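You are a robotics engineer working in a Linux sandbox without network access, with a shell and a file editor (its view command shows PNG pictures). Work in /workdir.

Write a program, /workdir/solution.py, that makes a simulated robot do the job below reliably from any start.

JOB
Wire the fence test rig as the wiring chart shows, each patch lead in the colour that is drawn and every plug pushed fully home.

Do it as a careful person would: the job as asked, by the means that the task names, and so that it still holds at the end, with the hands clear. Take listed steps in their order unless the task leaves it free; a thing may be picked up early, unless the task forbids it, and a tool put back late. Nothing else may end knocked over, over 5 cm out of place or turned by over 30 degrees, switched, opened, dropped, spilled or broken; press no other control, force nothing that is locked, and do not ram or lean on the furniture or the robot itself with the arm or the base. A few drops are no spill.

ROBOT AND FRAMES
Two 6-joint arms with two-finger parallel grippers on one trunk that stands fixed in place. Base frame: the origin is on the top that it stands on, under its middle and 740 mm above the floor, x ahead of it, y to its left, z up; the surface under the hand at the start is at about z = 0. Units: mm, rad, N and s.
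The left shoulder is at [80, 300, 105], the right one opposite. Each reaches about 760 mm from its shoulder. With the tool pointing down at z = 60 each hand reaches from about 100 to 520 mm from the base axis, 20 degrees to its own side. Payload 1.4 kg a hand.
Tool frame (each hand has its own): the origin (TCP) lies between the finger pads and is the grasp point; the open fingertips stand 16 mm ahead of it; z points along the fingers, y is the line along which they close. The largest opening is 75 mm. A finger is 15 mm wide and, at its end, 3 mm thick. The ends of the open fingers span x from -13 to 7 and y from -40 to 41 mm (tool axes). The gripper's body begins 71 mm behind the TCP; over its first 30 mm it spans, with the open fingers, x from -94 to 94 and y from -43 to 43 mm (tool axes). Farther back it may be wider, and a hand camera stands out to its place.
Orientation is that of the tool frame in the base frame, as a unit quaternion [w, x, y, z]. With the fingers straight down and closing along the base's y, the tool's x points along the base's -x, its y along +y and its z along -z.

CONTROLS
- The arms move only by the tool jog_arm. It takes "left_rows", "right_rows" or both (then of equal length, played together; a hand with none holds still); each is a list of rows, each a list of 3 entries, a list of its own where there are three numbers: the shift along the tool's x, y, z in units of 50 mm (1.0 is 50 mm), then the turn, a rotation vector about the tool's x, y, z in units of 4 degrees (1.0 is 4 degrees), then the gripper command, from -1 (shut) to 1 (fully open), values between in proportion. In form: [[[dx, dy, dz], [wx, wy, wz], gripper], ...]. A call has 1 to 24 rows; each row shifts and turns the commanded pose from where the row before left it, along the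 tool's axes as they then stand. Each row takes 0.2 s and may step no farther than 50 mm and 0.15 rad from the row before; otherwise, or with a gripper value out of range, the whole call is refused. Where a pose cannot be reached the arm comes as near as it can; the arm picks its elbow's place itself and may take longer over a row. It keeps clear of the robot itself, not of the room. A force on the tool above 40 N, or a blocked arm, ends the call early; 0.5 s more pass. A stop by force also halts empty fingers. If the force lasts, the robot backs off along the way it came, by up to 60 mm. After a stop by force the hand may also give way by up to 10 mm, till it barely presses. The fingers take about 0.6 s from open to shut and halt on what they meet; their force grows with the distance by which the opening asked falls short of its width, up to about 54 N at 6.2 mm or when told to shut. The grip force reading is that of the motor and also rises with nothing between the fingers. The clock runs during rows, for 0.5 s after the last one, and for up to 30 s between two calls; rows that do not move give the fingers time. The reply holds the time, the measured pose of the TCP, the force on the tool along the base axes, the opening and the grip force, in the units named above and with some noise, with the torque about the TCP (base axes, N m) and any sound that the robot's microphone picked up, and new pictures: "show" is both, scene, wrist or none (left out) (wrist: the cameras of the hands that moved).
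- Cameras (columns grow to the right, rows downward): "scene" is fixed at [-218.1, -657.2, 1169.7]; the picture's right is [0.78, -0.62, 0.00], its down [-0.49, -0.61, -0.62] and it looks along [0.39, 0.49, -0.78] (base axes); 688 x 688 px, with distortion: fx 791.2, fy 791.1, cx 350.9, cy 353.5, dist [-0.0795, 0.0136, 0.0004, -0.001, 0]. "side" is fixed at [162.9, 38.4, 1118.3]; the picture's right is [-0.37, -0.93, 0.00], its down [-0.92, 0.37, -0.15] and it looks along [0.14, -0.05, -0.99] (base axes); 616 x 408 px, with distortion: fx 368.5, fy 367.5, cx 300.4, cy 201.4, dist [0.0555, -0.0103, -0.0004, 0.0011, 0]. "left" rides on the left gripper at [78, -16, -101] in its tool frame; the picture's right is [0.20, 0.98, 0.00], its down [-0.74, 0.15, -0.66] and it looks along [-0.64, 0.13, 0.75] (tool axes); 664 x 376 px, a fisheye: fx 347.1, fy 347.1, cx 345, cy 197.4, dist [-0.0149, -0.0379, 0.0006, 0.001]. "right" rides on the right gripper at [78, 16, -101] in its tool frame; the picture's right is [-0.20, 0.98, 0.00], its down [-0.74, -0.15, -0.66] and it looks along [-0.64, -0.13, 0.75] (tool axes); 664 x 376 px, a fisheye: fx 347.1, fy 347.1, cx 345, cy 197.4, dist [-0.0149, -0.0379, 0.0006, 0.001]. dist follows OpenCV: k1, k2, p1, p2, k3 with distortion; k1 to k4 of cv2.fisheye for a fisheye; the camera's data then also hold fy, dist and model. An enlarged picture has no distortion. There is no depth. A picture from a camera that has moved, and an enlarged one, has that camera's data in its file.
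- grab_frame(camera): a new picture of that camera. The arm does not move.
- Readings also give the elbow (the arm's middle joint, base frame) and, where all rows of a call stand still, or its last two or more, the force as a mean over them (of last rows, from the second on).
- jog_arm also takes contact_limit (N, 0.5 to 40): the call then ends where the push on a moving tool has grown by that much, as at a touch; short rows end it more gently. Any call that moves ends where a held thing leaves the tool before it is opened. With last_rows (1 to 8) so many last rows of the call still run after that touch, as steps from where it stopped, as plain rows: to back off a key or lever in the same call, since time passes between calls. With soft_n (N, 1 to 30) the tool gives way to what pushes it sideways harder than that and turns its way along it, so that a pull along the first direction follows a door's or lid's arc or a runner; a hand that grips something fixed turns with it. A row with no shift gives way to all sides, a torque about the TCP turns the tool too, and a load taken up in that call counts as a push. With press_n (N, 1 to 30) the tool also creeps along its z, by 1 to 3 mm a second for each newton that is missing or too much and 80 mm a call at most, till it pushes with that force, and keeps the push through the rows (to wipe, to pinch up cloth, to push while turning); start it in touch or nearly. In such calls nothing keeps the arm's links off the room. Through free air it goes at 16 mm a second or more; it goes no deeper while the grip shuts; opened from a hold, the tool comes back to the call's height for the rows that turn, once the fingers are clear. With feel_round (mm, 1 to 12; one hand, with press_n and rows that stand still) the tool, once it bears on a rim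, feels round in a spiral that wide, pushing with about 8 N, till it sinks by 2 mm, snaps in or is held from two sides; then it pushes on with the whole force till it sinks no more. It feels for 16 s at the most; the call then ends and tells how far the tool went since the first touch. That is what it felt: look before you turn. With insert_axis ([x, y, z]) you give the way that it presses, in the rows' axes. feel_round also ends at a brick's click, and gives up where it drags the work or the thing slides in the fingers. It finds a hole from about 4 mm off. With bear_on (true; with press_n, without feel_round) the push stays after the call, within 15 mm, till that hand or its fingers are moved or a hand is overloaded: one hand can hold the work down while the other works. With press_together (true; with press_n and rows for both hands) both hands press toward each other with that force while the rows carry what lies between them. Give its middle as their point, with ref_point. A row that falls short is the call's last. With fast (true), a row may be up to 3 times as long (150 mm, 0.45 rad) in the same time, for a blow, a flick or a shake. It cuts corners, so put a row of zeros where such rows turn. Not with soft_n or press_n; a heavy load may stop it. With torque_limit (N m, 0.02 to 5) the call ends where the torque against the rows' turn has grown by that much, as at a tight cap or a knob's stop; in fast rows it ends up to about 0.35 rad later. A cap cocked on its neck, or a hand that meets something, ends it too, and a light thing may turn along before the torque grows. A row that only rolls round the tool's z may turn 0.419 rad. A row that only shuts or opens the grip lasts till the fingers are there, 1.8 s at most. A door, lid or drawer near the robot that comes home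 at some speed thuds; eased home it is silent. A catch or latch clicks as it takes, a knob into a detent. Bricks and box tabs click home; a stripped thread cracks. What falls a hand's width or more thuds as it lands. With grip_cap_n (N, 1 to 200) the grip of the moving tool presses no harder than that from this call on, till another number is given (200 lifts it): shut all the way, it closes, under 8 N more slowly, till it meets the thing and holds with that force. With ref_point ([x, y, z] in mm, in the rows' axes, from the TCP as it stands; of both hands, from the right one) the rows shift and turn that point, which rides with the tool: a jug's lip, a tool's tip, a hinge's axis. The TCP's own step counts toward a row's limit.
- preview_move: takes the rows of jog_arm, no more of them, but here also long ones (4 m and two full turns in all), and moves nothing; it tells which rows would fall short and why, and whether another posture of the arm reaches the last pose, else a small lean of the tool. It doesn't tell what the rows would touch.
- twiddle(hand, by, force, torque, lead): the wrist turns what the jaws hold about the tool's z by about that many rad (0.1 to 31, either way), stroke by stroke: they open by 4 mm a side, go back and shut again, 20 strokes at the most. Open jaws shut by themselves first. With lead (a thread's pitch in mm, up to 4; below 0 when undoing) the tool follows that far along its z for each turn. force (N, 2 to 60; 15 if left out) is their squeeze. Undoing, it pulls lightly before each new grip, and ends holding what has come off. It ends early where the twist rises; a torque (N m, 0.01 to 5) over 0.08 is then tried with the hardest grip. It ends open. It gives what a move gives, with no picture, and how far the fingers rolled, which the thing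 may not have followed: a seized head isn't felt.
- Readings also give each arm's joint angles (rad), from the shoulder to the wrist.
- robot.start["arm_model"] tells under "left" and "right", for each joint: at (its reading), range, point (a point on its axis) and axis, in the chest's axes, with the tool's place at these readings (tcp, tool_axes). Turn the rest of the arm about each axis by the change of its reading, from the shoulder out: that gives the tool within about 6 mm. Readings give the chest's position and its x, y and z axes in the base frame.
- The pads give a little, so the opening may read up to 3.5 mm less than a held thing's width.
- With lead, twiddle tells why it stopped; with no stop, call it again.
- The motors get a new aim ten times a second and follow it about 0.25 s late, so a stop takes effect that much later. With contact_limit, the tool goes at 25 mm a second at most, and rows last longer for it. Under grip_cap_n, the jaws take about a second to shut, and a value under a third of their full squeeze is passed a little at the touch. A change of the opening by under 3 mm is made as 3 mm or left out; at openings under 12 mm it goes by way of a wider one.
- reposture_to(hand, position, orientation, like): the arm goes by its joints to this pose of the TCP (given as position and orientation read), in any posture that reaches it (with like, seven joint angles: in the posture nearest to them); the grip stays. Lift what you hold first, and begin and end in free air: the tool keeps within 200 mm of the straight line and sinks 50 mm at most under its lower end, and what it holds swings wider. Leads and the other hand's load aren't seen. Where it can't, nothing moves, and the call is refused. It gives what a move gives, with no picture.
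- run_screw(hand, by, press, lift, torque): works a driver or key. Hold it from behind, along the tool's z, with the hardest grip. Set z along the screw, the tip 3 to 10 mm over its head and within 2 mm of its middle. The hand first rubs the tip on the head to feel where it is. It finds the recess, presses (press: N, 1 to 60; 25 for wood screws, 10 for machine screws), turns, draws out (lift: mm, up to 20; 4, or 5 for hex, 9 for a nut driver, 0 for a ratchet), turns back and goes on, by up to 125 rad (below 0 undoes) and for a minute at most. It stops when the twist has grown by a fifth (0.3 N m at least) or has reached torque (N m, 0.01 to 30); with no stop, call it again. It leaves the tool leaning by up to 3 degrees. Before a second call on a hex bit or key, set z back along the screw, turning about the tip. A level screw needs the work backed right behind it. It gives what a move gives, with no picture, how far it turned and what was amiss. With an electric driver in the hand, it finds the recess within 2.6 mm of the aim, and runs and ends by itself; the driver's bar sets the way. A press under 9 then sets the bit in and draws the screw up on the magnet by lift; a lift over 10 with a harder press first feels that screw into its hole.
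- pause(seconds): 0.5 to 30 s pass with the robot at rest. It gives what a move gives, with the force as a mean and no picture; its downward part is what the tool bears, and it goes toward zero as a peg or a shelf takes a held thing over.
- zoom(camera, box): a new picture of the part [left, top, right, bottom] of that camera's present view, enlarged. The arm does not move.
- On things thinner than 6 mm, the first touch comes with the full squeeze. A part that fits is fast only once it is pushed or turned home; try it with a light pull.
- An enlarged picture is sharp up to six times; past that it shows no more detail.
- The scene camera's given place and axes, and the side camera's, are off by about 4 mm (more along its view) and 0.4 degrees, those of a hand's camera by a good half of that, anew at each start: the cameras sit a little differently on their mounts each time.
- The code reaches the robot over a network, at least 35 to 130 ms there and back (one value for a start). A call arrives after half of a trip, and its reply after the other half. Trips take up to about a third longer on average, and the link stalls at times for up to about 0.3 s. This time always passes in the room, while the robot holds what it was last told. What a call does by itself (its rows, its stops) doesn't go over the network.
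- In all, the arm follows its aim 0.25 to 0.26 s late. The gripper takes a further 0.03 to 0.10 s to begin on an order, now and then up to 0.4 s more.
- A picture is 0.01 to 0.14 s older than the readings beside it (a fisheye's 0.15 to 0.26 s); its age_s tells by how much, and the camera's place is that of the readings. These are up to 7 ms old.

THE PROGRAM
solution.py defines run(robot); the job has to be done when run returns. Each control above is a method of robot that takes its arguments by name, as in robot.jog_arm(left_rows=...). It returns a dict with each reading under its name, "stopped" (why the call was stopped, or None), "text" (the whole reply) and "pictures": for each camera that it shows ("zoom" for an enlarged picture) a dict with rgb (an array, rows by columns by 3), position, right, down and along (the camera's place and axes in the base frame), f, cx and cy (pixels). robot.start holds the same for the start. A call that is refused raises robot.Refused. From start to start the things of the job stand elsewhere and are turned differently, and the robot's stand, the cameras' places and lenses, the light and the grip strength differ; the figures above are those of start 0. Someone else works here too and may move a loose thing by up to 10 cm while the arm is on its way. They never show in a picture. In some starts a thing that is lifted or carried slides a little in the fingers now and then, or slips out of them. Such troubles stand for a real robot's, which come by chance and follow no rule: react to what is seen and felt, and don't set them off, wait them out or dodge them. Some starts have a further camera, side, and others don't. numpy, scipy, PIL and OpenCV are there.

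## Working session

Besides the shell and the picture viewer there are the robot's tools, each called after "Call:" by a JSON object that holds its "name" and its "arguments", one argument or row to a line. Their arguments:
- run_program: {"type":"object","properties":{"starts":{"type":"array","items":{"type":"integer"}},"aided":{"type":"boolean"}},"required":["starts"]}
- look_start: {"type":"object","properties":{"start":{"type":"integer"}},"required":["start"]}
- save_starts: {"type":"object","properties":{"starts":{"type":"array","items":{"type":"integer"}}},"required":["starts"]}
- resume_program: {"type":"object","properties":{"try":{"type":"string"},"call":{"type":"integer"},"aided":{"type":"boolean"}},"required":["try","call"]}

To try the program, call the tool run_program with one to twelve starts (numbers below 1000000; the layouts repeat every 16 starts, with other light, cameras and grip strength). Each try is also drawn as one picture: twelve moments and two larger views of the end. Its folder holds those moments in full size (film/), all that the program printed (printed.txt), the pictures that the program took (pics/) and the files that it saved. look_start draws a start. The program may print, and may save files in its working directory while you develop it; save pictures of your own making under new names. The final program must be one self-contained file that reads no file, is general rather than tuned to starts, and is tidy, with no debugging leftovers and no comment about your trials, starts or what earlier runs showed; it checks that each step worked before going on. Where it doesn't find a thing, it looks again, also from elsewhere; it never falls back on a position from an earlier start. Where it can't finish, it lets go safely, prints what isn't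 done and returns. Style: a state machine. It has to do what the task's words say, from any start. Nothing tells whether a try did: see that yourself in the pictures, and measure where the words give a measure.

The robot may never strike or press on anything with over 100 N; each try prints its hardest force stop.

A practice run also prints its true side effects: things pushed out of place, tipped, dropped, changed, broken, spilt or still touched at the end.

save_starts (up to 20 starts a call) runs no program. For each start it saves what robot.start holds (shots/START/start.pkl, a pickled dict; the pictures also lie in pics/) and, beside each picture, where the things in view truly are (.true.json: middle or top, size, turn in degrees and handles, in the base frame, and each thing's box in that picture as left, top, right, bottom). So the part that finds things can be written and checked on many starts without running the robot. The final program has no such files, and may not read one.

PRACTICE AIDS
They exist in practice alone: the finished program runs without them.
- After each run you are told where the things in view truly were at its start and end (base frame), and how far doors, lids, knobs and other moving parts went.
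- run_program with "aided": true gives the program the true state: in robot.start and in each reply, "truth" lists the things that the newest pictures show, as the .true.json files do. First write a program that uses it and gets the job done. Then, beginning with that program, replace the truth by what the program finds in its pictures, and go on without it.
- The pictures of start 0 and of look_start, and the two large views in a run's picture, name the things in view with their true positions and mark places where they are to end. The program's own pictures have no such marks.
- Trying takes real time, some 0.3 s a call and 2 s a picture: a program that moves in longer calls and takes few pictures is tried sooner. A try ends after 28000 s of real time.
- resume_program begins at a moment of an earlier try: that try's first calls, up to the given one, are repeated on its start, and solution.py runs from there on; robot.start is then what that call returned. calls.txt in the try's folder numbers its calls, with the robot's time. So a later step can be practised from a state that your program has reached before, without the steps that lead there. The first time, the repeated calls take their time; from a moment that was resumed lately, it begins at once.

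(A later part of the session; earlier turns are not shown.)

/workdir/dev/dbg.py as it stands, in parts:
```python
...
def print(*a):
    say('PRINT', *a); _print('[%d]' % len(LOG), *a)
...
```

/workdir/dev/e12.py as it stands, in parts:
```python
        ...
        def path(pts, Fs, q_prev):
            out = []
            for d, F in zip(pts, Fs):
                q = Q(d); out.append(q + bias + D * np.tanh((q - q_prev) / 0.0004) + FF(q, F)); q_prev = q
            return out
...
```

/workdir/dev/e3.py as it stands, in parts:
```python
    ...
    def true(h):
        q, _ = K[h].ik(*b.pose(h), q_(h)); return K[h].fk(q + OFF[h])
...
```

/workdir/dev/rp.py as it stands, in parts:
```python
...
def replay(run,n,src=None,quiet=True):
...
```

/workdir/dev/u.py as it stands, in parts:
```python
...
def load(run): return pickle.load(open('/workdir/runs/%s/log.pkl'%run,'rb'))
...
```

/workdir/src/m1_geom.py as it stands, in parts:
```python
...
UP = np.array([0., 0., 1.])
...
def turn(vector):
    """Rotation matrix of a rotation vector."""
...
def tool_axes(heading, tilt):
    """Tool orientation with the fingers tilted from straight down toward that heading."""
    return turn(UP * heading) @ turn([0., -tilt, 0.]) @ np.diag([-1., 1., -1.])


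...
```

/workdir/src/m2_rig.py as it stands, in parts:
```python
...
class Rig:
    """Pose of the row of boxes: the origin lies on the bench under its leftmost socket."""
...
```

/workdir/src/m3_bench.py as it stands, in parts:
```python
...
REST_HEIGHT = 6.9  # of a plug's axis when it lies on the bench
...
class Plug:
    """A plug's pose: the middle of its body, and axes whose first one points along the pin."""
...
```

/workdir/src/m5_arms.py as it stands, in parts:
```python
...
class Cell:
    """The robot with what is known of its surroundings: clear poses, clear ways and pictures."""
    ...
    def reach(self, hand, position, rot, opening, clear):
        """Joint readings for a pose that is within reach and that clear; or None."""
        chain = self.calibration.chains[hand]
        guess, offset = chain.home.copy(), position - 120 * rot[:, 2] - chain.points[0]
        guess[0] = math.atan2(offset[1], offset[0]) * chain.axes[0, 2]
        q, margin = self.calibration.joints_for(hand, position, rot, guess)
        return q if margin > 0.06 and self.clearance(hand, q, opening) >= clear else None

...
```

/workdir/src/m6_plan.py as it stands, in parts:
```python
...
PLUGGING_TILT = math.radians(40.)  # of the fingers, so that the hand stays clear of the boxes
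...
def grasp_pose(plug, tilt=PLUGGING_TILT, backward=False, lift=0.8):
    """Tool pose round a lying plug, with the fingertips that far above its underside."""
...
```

```bash
cd /workdir; cat dev/dbg.py dev/mk.sh dev/x1.py dev/u.py dev/tops.py dev/n.sh; ls runs shots | head -60
```

```text
# ======== development harness (not part of the final program)
import pickle, time, traceback, os
np.set_printoptions(precision=1, suppress=True, linewidth=200)
LOG, NOTES, SNAPS = [], [], []
STOP_AFTER = 99
def say(*a):
    NOTES.append('[%d] ' % len(LOG) + ' '.join(str(x) for x in a))
_print = print
def print(*a):
    say('PRINT', *a); _print('[%d]' % len(LOG), *a)
def pack(rep):
    return dict(rep, pictures={k: dict(p, rgb=cv2.imencode('.png', np.asarray(p['rgb'], np.uint8), [cv2.IMWRITE_PNG_COMPRESSION, 1])[1].tobytes()) for k, p in (rep.get('pictures') or {}).items()})
def unpack(rep):
    return dict(rep, pictures={k: dict(p, rgb=cv2.imdecode(np.frombuffer(p['rgb'], np.uint8), 1) if isinstance(p['rgb'], bytes) else p['rgb']) for k, p in (rep.get('pictures') or {}).items()})
class Rec:
    def __init__(s, robot, replay=()):
        s.r = robot; s.Refused = robot.Refused; s.replay = list(replay); s.start = robot.start
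    def __getattr__(s, name):
        def call(**kw):
            rep = unpack(s.replay.pop(0)[2]) if s.replay else getattr(s.r, name)(**kw)
            LOG.append((name, kw, pack(rep)))
            if rep.get('stopped') or 'out of reach' in rep['text']: say('STOP', rep.get('stopped'), [k + str(v) for k, v in rep.items() if 'reach' in k])
            if rep.get('heard'): say('heard', rep['heard'])
            return rep
        return call
def top_image(job):
    b = job.bench; im = np.clip(b.rgb[..., ::-1] * 150, 0, 255).astype(np.uint8).copy(); im[b.quality == 0] = (70, 30, 70)
    P = lambda p: tuple(int(round(x)) for x in Bench.cell(np.asarray(p)[:2]))
    for n in SOCKETS: cv2.circle(im, P(job.rig.socket(n)), 5, (255, 255, 255), -1 if n in job.cell.filled else 1)
    for l in job.leads:
        for p in (l.path if l.path is not None else [])[::2]: cv2.circle(im, P(p), 1, (255, 255, 255), -1)
        for k in l.loose: cv2.putText(im, 'LR'[k], P(l.ends[k].at(34)), 0, 0.4, (255, 255, 255), 1)
    for c in COLOURS:
        for p in b.plugs(c): cv2.arrowedLine(im, P(p.position), P(p.at(28)), (255, 255, 0), 1)
    m = job.move
    if m: cv2.arrowedLine(im, P(m.plug.position), P(job.rig.socket(m.socket) if m.spot is None else m.spot), (0, 255, 255), 1, tipLength=0.05)
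    cv2.putText(im, 'move %d call %d' % (job.moves, len(LOG)), (5, 20), 0, 0.6, (255, 255, 255), 1)
    return im
def draw_fit(v, p):
    im = np.clip(v.rgb[..., ::-1], 0, 255).astype(np.uint8).copy()
    pl, _, _ = plug_edges((v.origin - p.position) @ p.axes)
    for x in v.pixels(p.position + pl @ p.axes.T):
        if np.isfinite(x).all(): cv2.circle(im, (int(x[0] * 16), int(x[1] * 16)), 28, (255, 255, 0), -1, cv2.LINE_AA, 4)
    im = im[::-1, ::-1].copy(); cv2.putText(im, '%d %s %.2f' % (len(LOG), CUR[0], p.score), (5, 30), 0, 1.0, (0, 255, 255), 2)
    return im
CUR = ['']
def wrapf(owner, name, after):
    f = owner[name] if isinstance(owner, dict) else getattr(owner, name)
    def g(*a, **k):
        r = f(*a, **k); after(r, *a, **k); return r
    if isinstance(owner, dict): owner[name] = g
    else: setattr(owner, name, g)
def _fit(p, v, g, *a, **k):
    say('  fit %.2f' % p.score, p.colour, p.position, 'moved', (p.position - g.position) @ g.axes, np.degrees(turn_vector(g.axes.T @ p.axes)), 'in hand', (p.position - v.tcp) @ v.tool @ tool_axes(0, PLUGGING_TILT).T)
    cv2.imwrite('fit_%04d.jpg' % len(LOG), draw_fit(v, p))
wrapf(globals(), 'fit_plug', _fit)
wrapf(globals(), 'socket_shift', lambda r, *a: say('  ring', r))
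wrapf(Arm, 'settle', lambda r, s, p, rot: say('  settle err', s.pose[0] - p, 'fric', s.friction * 1000))
wrapf(Arm, 'slide', lambda r, s, p, rot, *a: say('  slide err', s.pose[0] - p, np.degrees(turn_vector(s.pose[1] @ rot.T)), 'tipz %.1f' % (s.pose[0] + s.pose[1] @ FINGERTIP)[2]))
wrapf(Arm, 'grip', lambda r, s, o: say('  grip', o, s.width, s.cell.reply[s.hand + '_grip_force']))
wrapf(Job, 'push', lambda r, s, *a: say('  push', a[0], s.tip(), s.cell.reply.get(s.arm.hand + '_mean force')))
def _state(name):
    f = getattr(Job, name)
    def g(s):
        CUR[0] = name; t0 = time.process_time(); n0 = len(LOG)
        if name == 'survey' and s.moves >= STOP_AFTER: f(s); s.move = None; cv2.imwrite('top_end.jpg', top_image(s)); return State.FINISH
        r = f(s); extra = ''
        if name == 'choose':
            m = s.move if r is State.INSPECT else None; s.move, keep = m, s.move
            cv2.imwrite('top_%04d.jpg' % len(LOG), top_image(s)); s.move = keep
            if m: extra = 'MOVE %d: %s %s end %d u=%.0f hd=%.0f -> %s %s' % (s.moves, m.hand, m.lead.colour, m.end, s.rig.along(m.plug.position), np.degrees(m.plug.heading), m.socket, '' if m.spot is None else 'spot u=%.0f tilt %.1f %s' % (s.rig.along(m.spot), m.tilt, m.backward))
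        if name in ('calibrate', 'finish') and s.calibration.rig:
            for h in HANDS:
                a = s.calibration.values[s.calibration._part(h)]; say('  ', h, np.degrees(a[:6]), np.degrees(a[6:9]), a[9:12], np.degrees(a[12:15]), a[15:])
            extra = str(s.calibration.values[-3:] * [1, 1, 57.3]) + ' tips %d posts %d sightings %s' % (len(s.calibration.fingertips), len(s.posts), [len(x[0]) for x in s.calibration.sightings.values()])
        if name in ('aim', 'seek') and s.arm.held is not None and s.hole is not None: extra = 'tip %s' % s.tip()
        say(name, '->', r.name, 't=%.0f cpu=%.1f calls=%d' % (s.cell.reply['time'], time.process_time() - t0, len(LOG) - n0), extra)
        return r
    setattr(Job, name, g)
for _s in State:
    if _s is not State.DONE: _state(_s.name.lower())
REPLAY = None
def run(robot):
    t0 = time.time(); replay = []; start = robot.start
    if REPLAY:
        old = pickle.load(open('/workdir/runs/%s/log.pkl' % REPLAY[0], 'rb')); start = old[0]; replay = old[1][:REPLAY[1]]
    rec = Rec(robot, replay); rec.start = start
    try:
        job = Job(rec); job.run()
    except Exception:
        print(traceback.format_exc()[-1500:])
    finally:
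        say('real %.0f s' % (time.time() - t0))
        open('notes.txt', 'w').write('\n'.join(NOTES) + '\n')
        pickle.dump((start, LOG), open('log.pkl', 'wb'))
#!/bin/bash
# usage: mk.sh [python statements appended]
cd /workdir; cat src/m*.py dev/dbg.py > solution.py; for a in "$@"; do echo "$a" >> solution.py; done; python -m py_compile solution.py && wc -l solution.py

def pulse(s, force, up, hold, down, fz=0., rest=1):
    arm = s.arm; q = s.joints_at(np.r_[12., s.line]); start = arm.chain.solve(*arm.aim, arm.joints)[0]
    jac = arm.chain.jacobian(q, arm.held.at(PIN_END))[:3]
    K = np.array([80., 80., 80., 11.5, 11.5, 11.5]) * 1000
    peak = q + arm.bias + jac.T @ (s.rig.axes[:, 0] * force - UP * fz) / K
    end = q + arm.bias + jac.T @ (s.rig.axes[:, 0] * 4) / K
    cmds = [start + (peak - start) * (k + 1) / up for k in range(up)] + [peak] * hold + [peak + (end - peak) * (k + 1) / down for k in range(down)] + [end if down else peak] * rest
    ok = arm.send(cmds); r = s.cell.reply
    _print(force, (up, hold, down), fz, 'dq', (peak - q) * 1000, 'ok', ok, r['stopped'] and r['stopped'][:40], 'heard', r.get('heard'), 'tip', s.tip(), r.get('left_mean force'), 'rows', len(LOG[-1][1]['left_rows']))
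    return ok
def press(s):
    pulse(s, 17, 3, 1, 3)
    pulse(s, 21, 4, 1, 4)
    pulse(s, 25, 4, 1, 4)
    pulse(s, 29, 5, 1, 5)
    pulse(s, 25, 4, 3, 4)
    pulse(s, 25, 4, 6, 4)
    pulse(s, 25, 4, 0, 0, 9., 2)
    pulse(s, 2, 4, 0, 0, 0, 2)
    for f in (15, 17, 18, 19, 20, 21, 22):
        if not pulse(s, f, 2, 0, 0, 0, 3): break
    raise SystemError
Job.press = press
exec(open('/workdir/dev/t.py').read())
def load(run): return pickle.load(open('/workdir/runs/%s/log.pkl'%run,'rb'))
def aims(start,L):
    """yield index, name, kw, reply, aim dict (as integrated, rebased on reply pose at stops)"""
    A={h:(np.array(start[h+'_position'],float),orientation(start,h)) for h in HANDS}
    for i,(n,kw,r) in enumerate(L):
        if n=='jog_arm':
            for h in HANDS:
                p,R=A[h]
                for s,w,g in kw.get(h+'_rows',[]):
                    p=p+R@(np.array(s)*50); R=R@turn(np.radians(np.array(w)*4))
                A[h]=(p,R)
        yield i+1,n,kw,r,dict(A)
        if r.get('stopped'):
            for h in HANDS:
                if h+'_rows' in kw: A[h]=(np.array(r[h+'_position'],float),orientation(r,h))
def views_of(run):
    st,L=load(run); cal=Calibration(st); V=[]; last=st
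    for i,(n,kw,r) in enumerate(L):
        if n in ('grab_frame','zoom'):
            h=kw['camera']; p=list(r['pictures'].values())[0]; p=dict(p,rgb=cv2.imdecode(np.frombuffer(p['rgb'],np.uint8),1)) if isinstance(p['rgb'],bytes) else p; v=View(p,h,{k:read_joints(last,k,cal.chains[k]) for k in HANDS},last[h+'_gripper_width']); v.call=i+1; v.kind=n; V.append(cal.place(v))
        elif 'left_position' in r: last=r
    return st,cal,V
import sys,glob,cv2,numpy as np
run=sys.argv[1]; a,b=int(sys.argv[2]),int(sys.argv[3]); x0,x1=(int(sys.argv[4]),int(sys.argv[5])) if len(sys.argv)>4 else (100,1250)
fs=[f for f in sorted(glob.glob('/workdir/runs/%s/top_*.jpg'%run)) if f[-8:-4].isdigit() and a<=int(f[-8:-4])<=b]
ims=[]
for f in fs:
    im=cv2.imread(f); t=im[5:28,:190].copy(); im=im[60:470,x0:x1].copy(); im[:23,:190]=t; ims.append(im)
n=max(1,1800//(x1-x0))
while len(ims)%n: ims.append(ims[0]*0)
cv2.imwrite('/workdir/v/a.jpg',np.vstack([np.hstack(ims[i:i+n]) for i in range(0,len(ims),n)]),[cv2.IMWRITE_JPEG_QUALITY,90]); print(len(fs))
#!/bin/bash
# brief notes
grep -h "MOVE\|PRINT\|STOP\|real \|press ->\|seek -> AIM\|aim -> [ALR]\|release -> P" /workdir/runs/$1/notes.txt | grep -v "press -> RELEASE" | sed 's/choose -> INSPECT //; s/cpu=[0-9.]* calls=[0-9]* //; s/; the commanded pose is now the measured one//' | grep -v "out of reach\|survey: the" | cut -c1-150
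runs:
002_start0
003_start0
004_start0
005_start0
006_start0
007_start11
007_start13
007_start3
007_start7
008_start0
009_start0
010_start0
011_start0
012_start0
013_start0
014_start0
015_start0
015_start11
015_start3
015_start7
016_start0
017_start0
017_start1
017_start11
017_start2
017_start3
017_start4
017_start5
017_start7

shots:
0
1
10
11
12
13
14
15
2
3
4
5
6
7
8
9
```

```bash
cd /workdir; python - <<'E'
import cv2,glob,numpy as np
ims=[]
for s in (0,1,2,3,4,5,7,11):
    f=sorted(glob.glob('runs/017_start%d/top_0*.jpg'%s))[0]
    im=cv2.imread(f)[60:470,60:1300].copy(); cv2.putText(im,str(s),(5,30),0,1,(255,255,255),2)
    ims.append(cv2.resize(im,None,fx=0.75,fy=0.75,interpolation=cv2.INTER_AREA))
cv2.imwrite('v/a.jpg',np.vstack([np.hstack(ims[i:i+2]) for i in range(0,8,2)]),[cv2.IMWRITE_JPEG_QUALITY,90])
E
ls shots/0 shots/0/pics; python -c "
import json
d=json.load(open('/workdir/shots/0/pics/000_side.true.json')) if __import__('os').path.exists('/workdir/shots/0/pics/000_side.true.json') else None
print(json.dumps(d)[:2500])"
```

```text
shots/0:
pics
start.pkl

shots/0/pics:
000_left.json
000_left.png
000_left.true.json
000_right.json
000_right.png
000_right.true.json
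000_scene.json
000_scene.png
000_scene.true.json
000_side.json
000_side.png
000_side.true.json
{"time_s": 0.0, "things": [{"name": "red patch lead", "centre": [206.0, 272.0, 3.0], "corners": [[159.0, 318.0, 2.0], [139.0, 280.0, 2.0], [273.0, 216.0, 7.0], [293.0, 262.0, 7.0]], "top_z": 7.0, "box": [209, 244, 234, 298]}, {"name": "red plug", "centre": [314.0, 252.0, 7.0], "size": [15.0, 15.0, 50.0], "yaw": -114.0, "tilt": 90, "foot_top_z": [0.0, 15.0], "box": [213, 227, 218, 244]}, {"name": "red plug", "centre": [294.0, 207.0, 7.0], "size": [15.0, 15.0, 50.0], "yaw": -114.0, "tilt": 90, "foot_top_z": [-1.0, 15.0], "box": [230, 228, 235, 244]}, {"name": "black patch lead", "centre": [282.0, 417.0, 3.0], "corners": [[229.0, 454.0, 2.0], [215.0, 414.0, 2.0], [358.0, 372.0, 7.0], [371.0, 421.0, 7.0]], "top_z": 7.0, "box": [173, 251, 180, 283]}, {"name": "black plug", "centre": [393.0, 415.0, 7.0], "size": [15.0, 15.0, 50.0], "yaw": -104.0, "tilt": 90, "foot_top_z": [0.0, 15.0]}, {"name": "black plug", "centre": [380.0, 366.0, 7.0], "size": [15.0, 15.0, 50.0], "yaw": -104.0, "tilt": 90, "foot_top_z": [-1.0, 15.0]}, {"name": "red patch lead", "centre": [230.0, -12.0, 5.0], "corners": [[301.0, 39.0, 7.0], [163.0, -19.0, 3.0], [177.0, -55.0, 6.0], [317.0, -2.0, 8.0]], "top_z": 8.0, "box": [284, 204, 329, 250]}, {"name": "red plug", "centre": [322.0, 47.0, 7.0], "size": [15.0, 15.0, 50.0], "yaw": -68.0, "tilt": 90, "foot_top_z": [-1.0, 15.0], "box": [273, 202, 285, 214]}, {"name": "red plug", "centre": [339.0, 4.0, 7.0], "size": [15.0, 15.0, 50.0], "yaw": -73.0, "tilt": 90, "foot_top_z": [-1.0, 16.0], "box": [285, 192, 296, 205]}, {"name": "black patch lead", "centre": [270.0, 125.0, 3.0], "corners": [[347.0, 168.0, 7.0], [205.0, 134.0, 2.0], [211.0, 92.0, 2.0], [358.0, 119.0, 7.0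]], "top_z": 7.0, "box": [238, 206, 280, 256]}, {"name": "black plug", "centre": [370.0, 172.0, 7.0], "size": [15.0, 15.0, 50.0], "yaw": -78.0, "tilt": 90, "foot_top_z": [0.0, 15.0], "box": [230, 202, 240, 216]}, {"name": "black plug", "centre": [381.0, 124.0, 7.0], "size": [15.0, 15.0, 50.0], "yaw": -78.0, "tilt": 90, "foot_top_z": [-1.0, 15.0], "box": [244, 193, 254, 206]}, {"name": "red patch lead", "centre": [252.0, -293.0, 6.0], "corners": [[327.0, -250.0, 7.0], [186.0, -290.0, 5.0], [196.0, -331.0, 5.0], [339.0, -289.0, 8.0]], "top_z": 8.0, "box": [369, 163, 411, 210]}, {"name": "red plug", "centre": [349.0, -243.0, 7.0], "size": [15.0, 15.0, 50.0], "yaw": -74.0, "tilt": 90, "foot_top_z": [0.0, 15.0], "box": [358, 160, 370, 172]}, {"name": "red plug", "centre": [362.0, -284.0, 8
```

View /workdir/v/a.jpg

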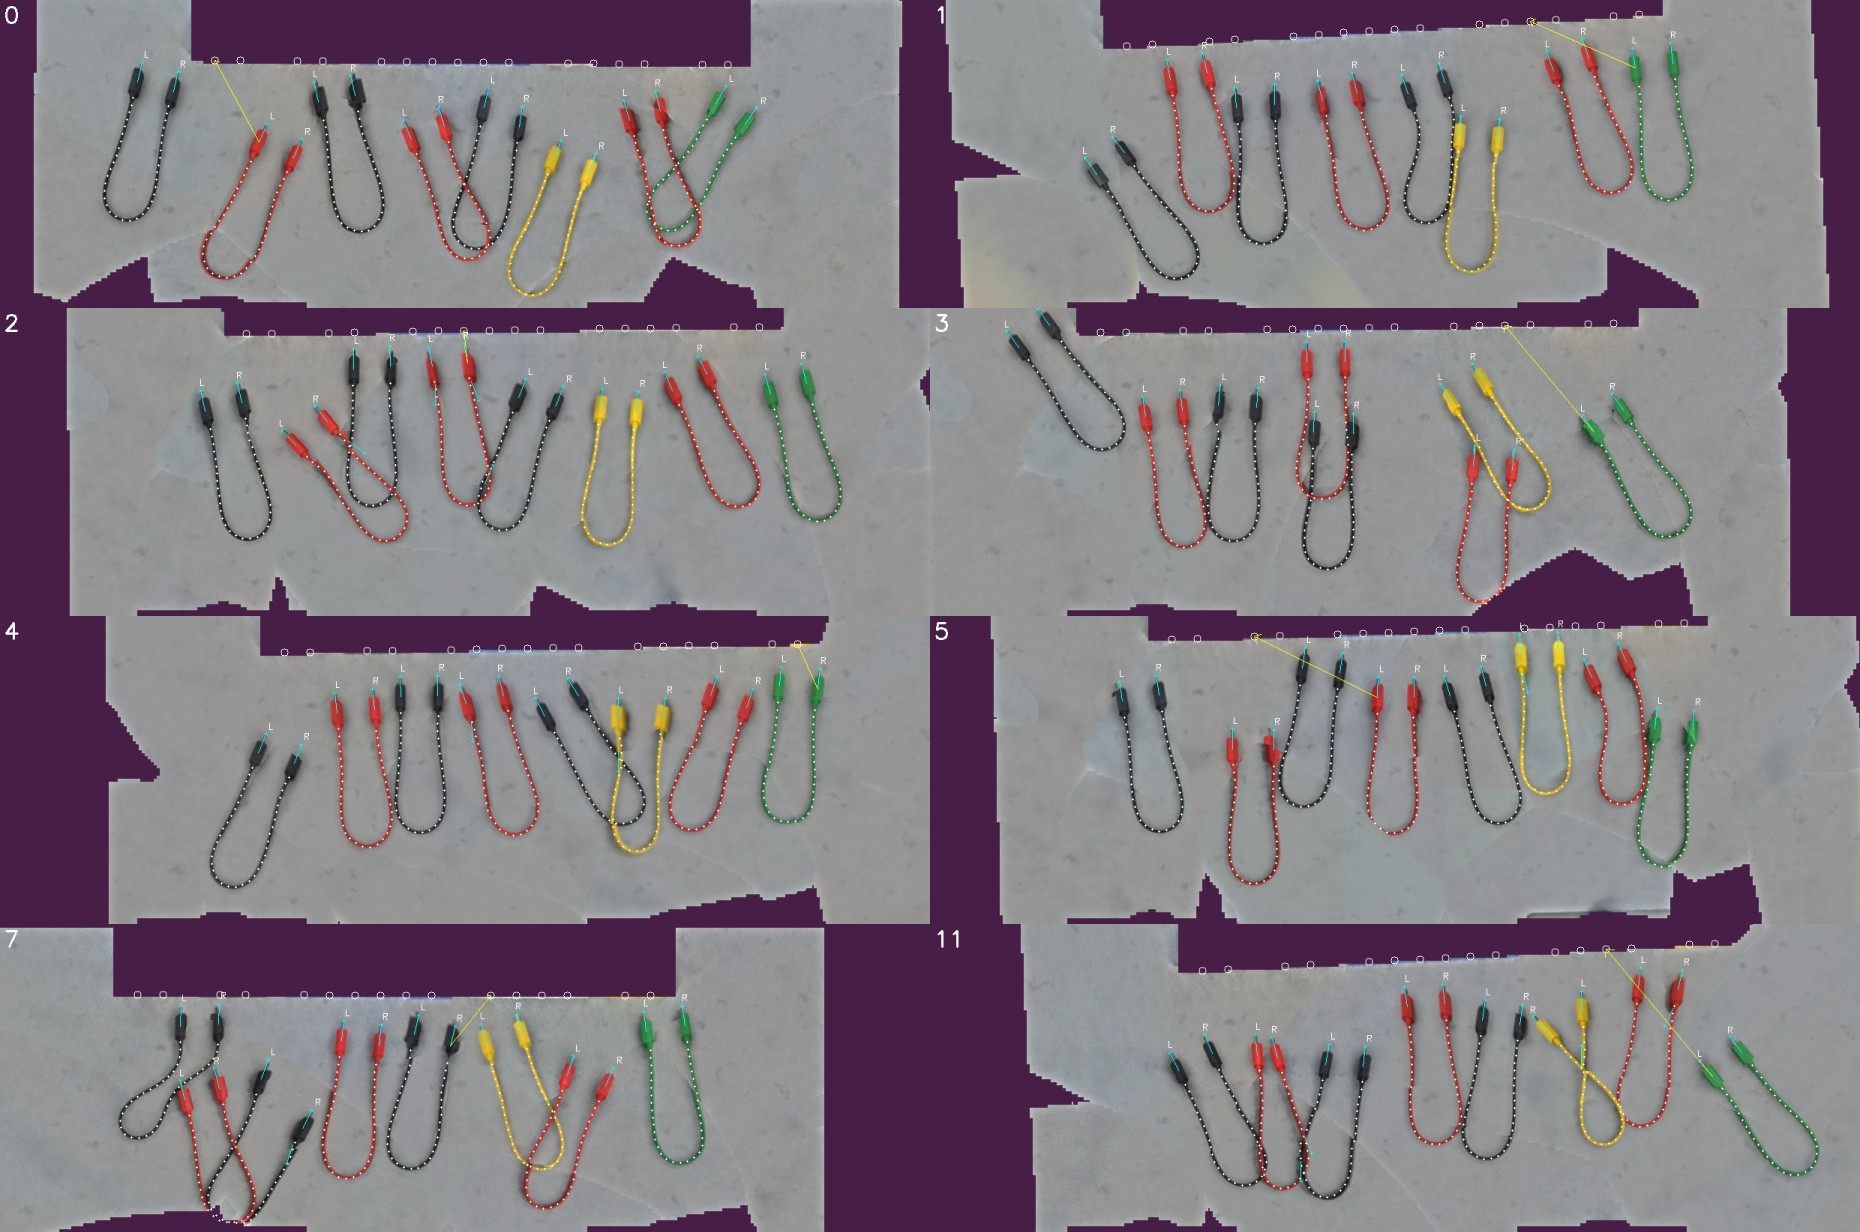

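```bash
cd /workdir; cat dev/t.py | head -30; cat dev/rp.py; grep -h "PRINT" runs/017_*/notes.txt | sed 's/^\[[0-9]*\] //' | sort | uniq -c | sort -rn | head -30; grep -h "heard" runs/017_*/notes.txt | sed 's/^\[[0-9]*\] //' | cut -c1-80| sort | uniq -c | sort -rn | head
```

```text
import sys,pickle,glob,time
import numpy as np
np.set_printoptions(precision=2, suppress=True, linewidth=190)
for f in sorted(glob.glob('/workdir/src/m*.py')): exec(compile(open(f).read(),f,'exec'))
def load_views(run, st=None):
    L=pickle.load(open(run+'/log.pkl','rb'))
    if st is None: st=L[0][1]
    cal=Calibration(st); V=[]; last=st
    for t,r in L:
        if t=='start': continue
        if 'left_position' in r: last=r
        for k,c in (r.get('pictures') or {}).items():
            if c['position'][2]>500: continue
            h=min(HANDS,key=lambda h:abs(np.linalg.norm(np.array(c['position'])-last[h+'_position'])-129)+0.01*np.linalg.norm(np.array(c['position'])-last[h+'_position']-orientation(last,h)@cal.mounts[h][0])*100)
            v=View(c,h,{k:read_joints(last,k,cal.chains[k]) for k in HANDS},last[h+'_gripper_width']); v.tag=t; v.truth=r.get('truth'); V.append(cal.place(v))
    return st,cal,V
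def bgr(v): return np.clip(v.rgb[...,::-1],0,255).astype(np.uint8).copy()
def sheet(ims,n,path='/workdir/v/a.png'):
    ims=list(ims)
    while len(ims)%n: ims.append(ims[0]*0)
    cv2.imwrite(path,np.vstack([np.hstack(ims[i:i+n]) for i in range(0,len(ims),n)]))

def calib(cal,V):
    for v in V: cal.note(v,find_controller(v))
    cal.guess_rig(); cal.solve(1.5)
    for reach in (10,5,2):
        cal.sightings={}
        for v in V: cal.note(cal.place(v),measure_sockets(v,cal.rig,reach))
        m=cal.solve()
    for v in V: cal.place(v)
"""offline replay: job = replay('015_start7', n) runs the try's own solution.py on its log up to call n"""
import sys,pickle,time,numpy as np,os
class End(Exception): pass
class Dead:
    class Refused(Exception): pass
    start=None
    def __getattr__(s,n):
        def f(**k): raise End((n,k))
        return f
def replay(run,n,src=None,quiet=True):
    G=sys.modules['__main__'].__dict__
    code=open(src or '/workdir/runs/%s/solution.py'%run).read()
    os.makedirs('/tmp/rp',exist_ok=True); os.chdir('/tmp/rp')
    exec(compile(code,'sol','exec'),G)
    st,L=pickle.load(open('/workdir/runs/%s/log.pkl'%run,'rb'))
    rec=G['Rec'](Dead(),L[:n]); rec.start=st
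    job=G['Job'](rec); G['job']=job
    if 'hook' in G: G['hook']()
    try: job.run()
    except End as e: pass
    os.chdir('/workdir')
    return job
     59 PRINT survey: the right arm was stopped
     10 PRINT Could not make out a red plug
      5 PRINT Could not make out a black plug
      3 PRINT finish: the right arm was stopped
      2 PRINT aim: the right arm was stopped
      1 PRINT The rig is wired as the chart shows.
      1 PRINT Not wired: OUT + to ENERGISER + (red); OUT - to ENERGISER - (black)
      1 PRINT Not wired: BATTERY + to BAT + (red); OUT + to ENERGISER + (red); ENERGISER FENCE to METER FENCE (yellow)
      1 PRINT Not wired: BATTERY + to BAT + (red); OUT + to ENERGISER + (red)
      1 PRINT Not wired: BATTERY + to BAT + (red)
      1 PRINT Got no clean hold of a green plug
      1 PRINT Could not make out a yellow plug
    103 heard snap
     11 heard pop
```

```bash
cd /workdir; python - <<'E'
import json,glob
for s in range(16):
    d=json.load(open('shots/%d/pics/000_scene.true.json'%s))
    out=[]
    for t in d['things']:
        if 'plug' in t['name'] or 'lead' in t['name']: continue
        out.append('%s %s %s'%(t['name'][:14],[int(x) for x in t.get('centre',t.get('top',[0]))],[int(x) for x in t.get('size',[])]))
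    if s<2: print(s,'; '.join(out))
    else: print(s, out[0], len(out))
E
```

```text
0 
1 Traceback (most recent call last):
  File "<stdin>", line 9, in <module>
IndexError: list index out of range
```

View /workdir/shots/0/pics/000_scene.png

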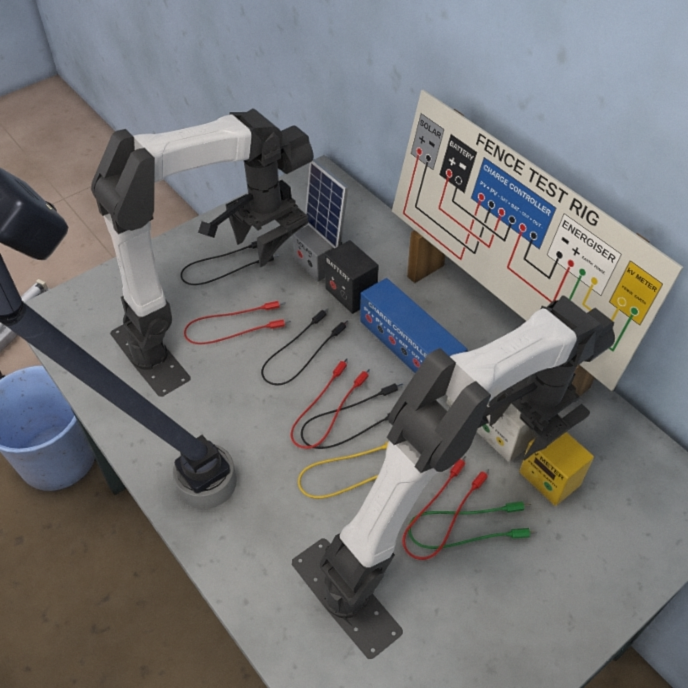

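```bash
cd /workdir; cat > /tmp/a.py <<'E'
exec(open('/workdir/dev/t.py').read())
class R: start=pickle.load(open('/workdir/runs/017_start0/log.pkl','rb'))[0]
cell=Cell(R); cal=cell.calibration; cal.rig=Rig(428,342,0.)
print(cal.chains['left'].limits.T)
def show(title,f,ys=range(660,-241,-30),xs=range(440,39,-25)):
    print(title); print('     '+''.join('%-5d'%y if k%2==0 else '' for k,y in enumerate(ys)).replace('     ','    '))
    for x in xs: print('%4d '%x+''.join(f(x,y)+' ' for y in ys))
def vert(x,y):
    # cable grip: camera outward or sideways
    az=math.atan2(y-300,x-80); n=0
    for yaw in (-1.57,0,1.57):
        for tilt in (0.,-0.3,0.3):
            rot=turn(UP*az)@turn([0,-tilt,0])@tool_axes(yaw-az,0.)
            if cell.reach('left',np.array([x,y,16.]),rot,22.,4.) is not None: n+={-1.57:1,0:2,1.57:4}[yaw]; break
    return str(n) if n else '.'
show('vertical yaw -90:1, 0:2, +90:4',vert)
def tilted(x,y):
    n=0
    for hd,b in ((-0.7,1),(0,2),(0.7,4)):
        p=Plug('',np.array([x,y,REST_HEIGHT]),turn(UP*hd))
        if cell.reach('left',*grasp_pose(p),27.,3.) is not None: n+=b
    return str(n) if n else '.'
show('tilt 40 heading -40:1, 0:2, 40:4',tilted)
def high(x,y):
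    n=0
    for z,b in ((250,1),(350,2),(450,4)):
        if cell.reach('left',np.array([x,y,z*1.]),tool_axes(0,PLUGGING_TILT),14.,3.) is not None: n+=b
    return str(n) if n else '.'
show('tilt 40 z 250:1, 350:2, 450:4',high)
E
python /tmp/a.py
```

```text
[[-2.58 -1.54  0.03 -1.54  0.03 -2.06]
 [ 3.02  2.06  3.05  1.54  3.11  2.06]]
vertical yaw -90:1, 0:2, +90:4
     660  600  540  480  420  360  300  240  180  120  60   0    -60  -120 -180 -240 
 440 6 6 6 6 6 7 7 6 4 . . . . . . . . . . . . . . . . . . . . . . 
 415 6 6 6 6 6 7 7 7 4 4 . . . . . . . . . . . . . . . . . . . . . 
 390 6 6 6 6 6 6 7 7 7 5 5 5 5 5 5 5 5 5 5 1 1 1 1 1 1 1 1 . . . . 
 365 6 6 6 6 6 6 7 7 7 7 7 7 7 7 7 7 7 5 5 3 1 1 1 1 1 1 1 1 . . . 
 340 6 6 6 6 6 6 6 7 7 7 7 7 7 7 7 7 7 7 3 3 3 3 3 3 3 3 3 3 2 . . 
 315 6 6 6 6 6 6 6 7 7 7 7 7 7 7 7 7 7 7 3 3 3 3 3 3 3 3 3 3 3 . . 
 290 6 6 6 6 6 6 6 7 7 7 7 7 7 7 7 7 7 7 3 3 3 3 3 3 3 3 3 3 3 2 . 
 265 6 6 6 6 6 6 6 6 7 7 7 7 7 7 7 7 7 3 3 3 3 3 3 3 3 3 3 3 3 2 . 
 240 6 6 6 6 6 6 6 6 7 7 7 7 7 7 7 7 7 3 3 3 3 3 3 3 3 3 3 3 3 3 2 
 215 6 6 6 6 6 6 6 6 7 7 7 7 7 7 7 7 7 3 3 3 3 3 3 3 3 3 3 3 3 3 2 
 190 6 6 6 6 6 6 6 6 6 7 5 5 5 5 5 7 3 3 3 3 3 3 3 3 3 3 3 3 3 3 2 
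 165 6 6 6 6 6 6 6 6 6 6 5 5 5 5 5 3 3 3 3 3 3 3 3 3 3 3 3 3 3 2 2 
 140 6 6 6 6 6 6 6 6 6 6 . . . . . 3 3 3 3 3 3 3 3 3 3 3 3 3 3 2 2 
 115 6 6 6 6 6 6 6 6 2 2 . . . . . 2 2 3 3 3 3 3 1 3 3 3 3 3 3 2 . 
  90 6 6 6 6 6 6 6 6 2 . . . . . . . 2 3 3 3 3 3 1 3 3 3 3 3 3 2 . 
  65 6 6 6 6 6 6 6 6 2 . . . . . . . 2 2 3 2 2 . . . 2 2 2 2 2 2 . 
  40 6 6 6 6 6 6 6 6 2 . . . . . . . 2 2 3 2 . . . . . 2 2 2 2 2 . 
tilt 40 heading -40:1, 0:2, 40:4
     660  600  540  480  420  360  300  240  180  120  60   0    -60  -120 -180 -240 
 440 6 7 7 7 7 7 7 7 3 . . . . . . . . . . . . . . . . . . . . . . 
 415 6 7 7 7 7 7 7 7 7 7 2 2 2 2 2 2 2 2 2 2 2 2 2 2 2 2 2 2 . . . 
 390 7 7 7 7 7 7 7 7 7 7 7 7 7 7 7 7 7 7 7 7 7 7 7 7 7 3 3 3 3 1 1 
 365 7 7 7 7 7 7 7 7 7 7 7 7 7 7 7 7 7 7 7 7 7 7 7 7 7 3 3 3 3 1 1 
 340 7 7 7 7 7 7 7 7 7 7 7 7 7 7 7 7 7 7 7 7 7 7 7 7 7 3 3 3 3 1 1 
 315 7 7 7 7 7 7 7 7 7 7 7 7 7 7 7 7 7 7 7 7 7 7 7 7 7 3 3 3 3 1 1 
 290 7 7 7 7 7 7 7 7 7 7 7 5 5 5 7 7 7 7 7 7 7 7 7 7 7 3 3 3 3 3 1 
 265 6 6 7 7 7 7 7 7 3 3 1 5 5 5 4 6 6 7 7 7 7 7 7 3 3 3 3 3 3 3 1 
 240 6 6 6 6 7 7 7 3 3 1 1 1 5 4 4 4 6 6 7 7 7 3 3 3 3 3 3 3 3 3 1 
 215 6 6 6 6 6 6 3 3 3 1 1 1 . 4 4 4 6 6 6 3 3 1 1 1 3 3 3 3 3 3 1 
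 190 6 6 6 6 6 6 2 2 2 1 1 . . . 4 4 2 2 2 3 1 1 1 1 . 2 3 3 3 3 1 
 165 6 6 6 6 6 6 2 2 2 . . . . . . . 2 2 2 3 1 1 1 . . 2 2 3 1 1 1 
 140 6 6 6 6 6 6 2 2 . . . . . . . . . 2 2 3 1 1 1 . . . . . . . . 
 115 6 6 6 6 6 6 6 2 . . . . . . . . . 2 3 3 1 1 . . . . . . . . . 
  90 6 6 6 6 6 6 6 . . . . . . . . . . . 3 1 1 . . . . . . . . . . 
  65 6 6 6 6 6 4 4 . . . . . . . . . . . 1 1 1 . . . . . . . . . . 
  40 6 6 6 4 4 4 4 4 . . . . . . . . . 1 1 1 . . . . . . . . . . . 
tilt 40 z 250:1, 350:2, 450:4
     660  600  540  480  420  360  300  240  180  120  60   0    -60  -120 -180 -240 
 440 . . . 1 1 1 1 1 1 1 1 1 1 1 1 1 1 1 1 1 1 1 . . . . . . . . . 
 415 . . 1 1 1 1 1 1 1 1 1 1 1 1 1 1 1 1 1 1 1 1 1 . . . . . . . . 
 390 . . 1 1 1 1 1 1 1 1 1 1 1 1 1 1 1 1 1 1 1 1 1 . . . . . . . . 
 365 . . 1 1 1 1 1 1 1 1 1 1 1 1 1 1 1 1 1 1 1 1 1 . . . . . . . . 
 340 . . 1 1 1 1 1 1 1 1 1 1 1 1 1 1 1 1 1 1 1 1 1 . . . . . . . . 
 315 . . 1 1 1 1 1 1 1 1 1 1 1 1 1 1 1 1 1 1 1 1 1 . . . . . . . . 
 290 . . 1 1 1 1 1 1 1 1 1 1 1 1 1 1 1 1 1 1 1 1 1 . . . . . . . . 
 265 . . 1 1 1 1 1 1 1 1 1 1 1 1 1 1 1 1 1 1 1 1 1 . . . . . . . . 
 240 . . . 1 1 1 1 1 1 1 1 1 1 1 1 1 1 1 1 1 1 1 . . . . . . . . . 
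 215 . . . . . . 1 1 1 1 1 1 1 1 1 1 1 1 1 . . . . . . . . . . . . 
 190 . . . . . . . . . . . 1 1 1 . . . . . . . . . . . . . . . . . 
 165 . . . . . . . . . . . . . . . . . . . . . . . . . . . . . . . 
 140 . . . . . . . . . . . . . . . . . . . . . . . . . . . . . . . 
 115 . . . . . . . . . . . . . . . . . . . . . . . . . . . . . . . 
  90 . . . . . . . . . . . . . . . . . . . . . . . . . . . . . . . 
  65 . . . . . . . . . . . . . . . . . . . . . . . . . . . . . . . 
  40 . . . . . . . . . . . . . . . . . . . . . . . . . . . . . . . 
```

```bash
cd /workdir; cat > /tmp/a.py <<'E'
import sys
sys.path.insert(0,'/workdir/dev')
from rp import *
import glob,cv2
s=sys.argv[1]
n=int(sorted(glob.glob('/workdir/runs/017_start%s/top_0*.jpg'%s))[0][-8:-4])
job=replay('017_start'+s,n)
b=job.bench
pickle.dump(dict(rgb=b.rgb.astype(np.float16),quality=b.quality.astype(np.float16),values=job.calibration.values,n=n,
  sighted=[(q,p.colour,p.position,p.axes,p.score) for q,p in b.sighted]),open('/workdir/dev/first%s.pkl'%s,'wb'))
E
(for s in 0 1 2 3; do python /tmp/a.py $s; done) & (for s in 4 5 7 11; do python /tmp/a.py $s; done); wait; ls dev/first*
```

```text
dev/first0.pkl
dev/first1.pkl
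dev/first11.pkl
dev/first2.pkl
dev/first3.pkl
dev/first4.pkl
dev/first5.pkl
dev/first7.pkl
```

```bash
cd /workdir; cat > /tmp/a.py <<'E'
import pickle,cv2,numpy as np
def crop(s,x,y):
    d=pickle.load(open('/workdir/dev/first%d.pkl'%s,'rb')); im=np.clip(d['rgb'].astype(np.float32)[...,::-1]*170,0,255).astype(np.uint8)
    c=cv2.resize(im[y-75:y+75,x-75:x+75],None,fx=3,fy=3,interpolation=cv2.INTER_CUBIC); cv2.putText(c,str(s),(5,25),0,0.8,(255,255,255),2); return c
f=lambda s,x,y:crop(s,int((x%930)/0.75+60),int((y%307.5)/0.75+60))
ims=[f(0,470,215),f(0,675,200),f(2,375,480),f(2,480,480),f(3,1335,460),f(3,1505,480),f(4,620,790),f(7,225,1170),f(7,545,1150),f(11,1280,1150),f(11,1600,1090),f(1,1450,190)]
cv2.imwrite('/workdir/v/a.jpg',np.vstack([np.hstack(ims[i:i+4]) for i in range(0,12,4)]),[cv2.IMWRITE_JPEG_QUALITY,90])
E
python /tmp/a.py
```

```text
(no output)
```

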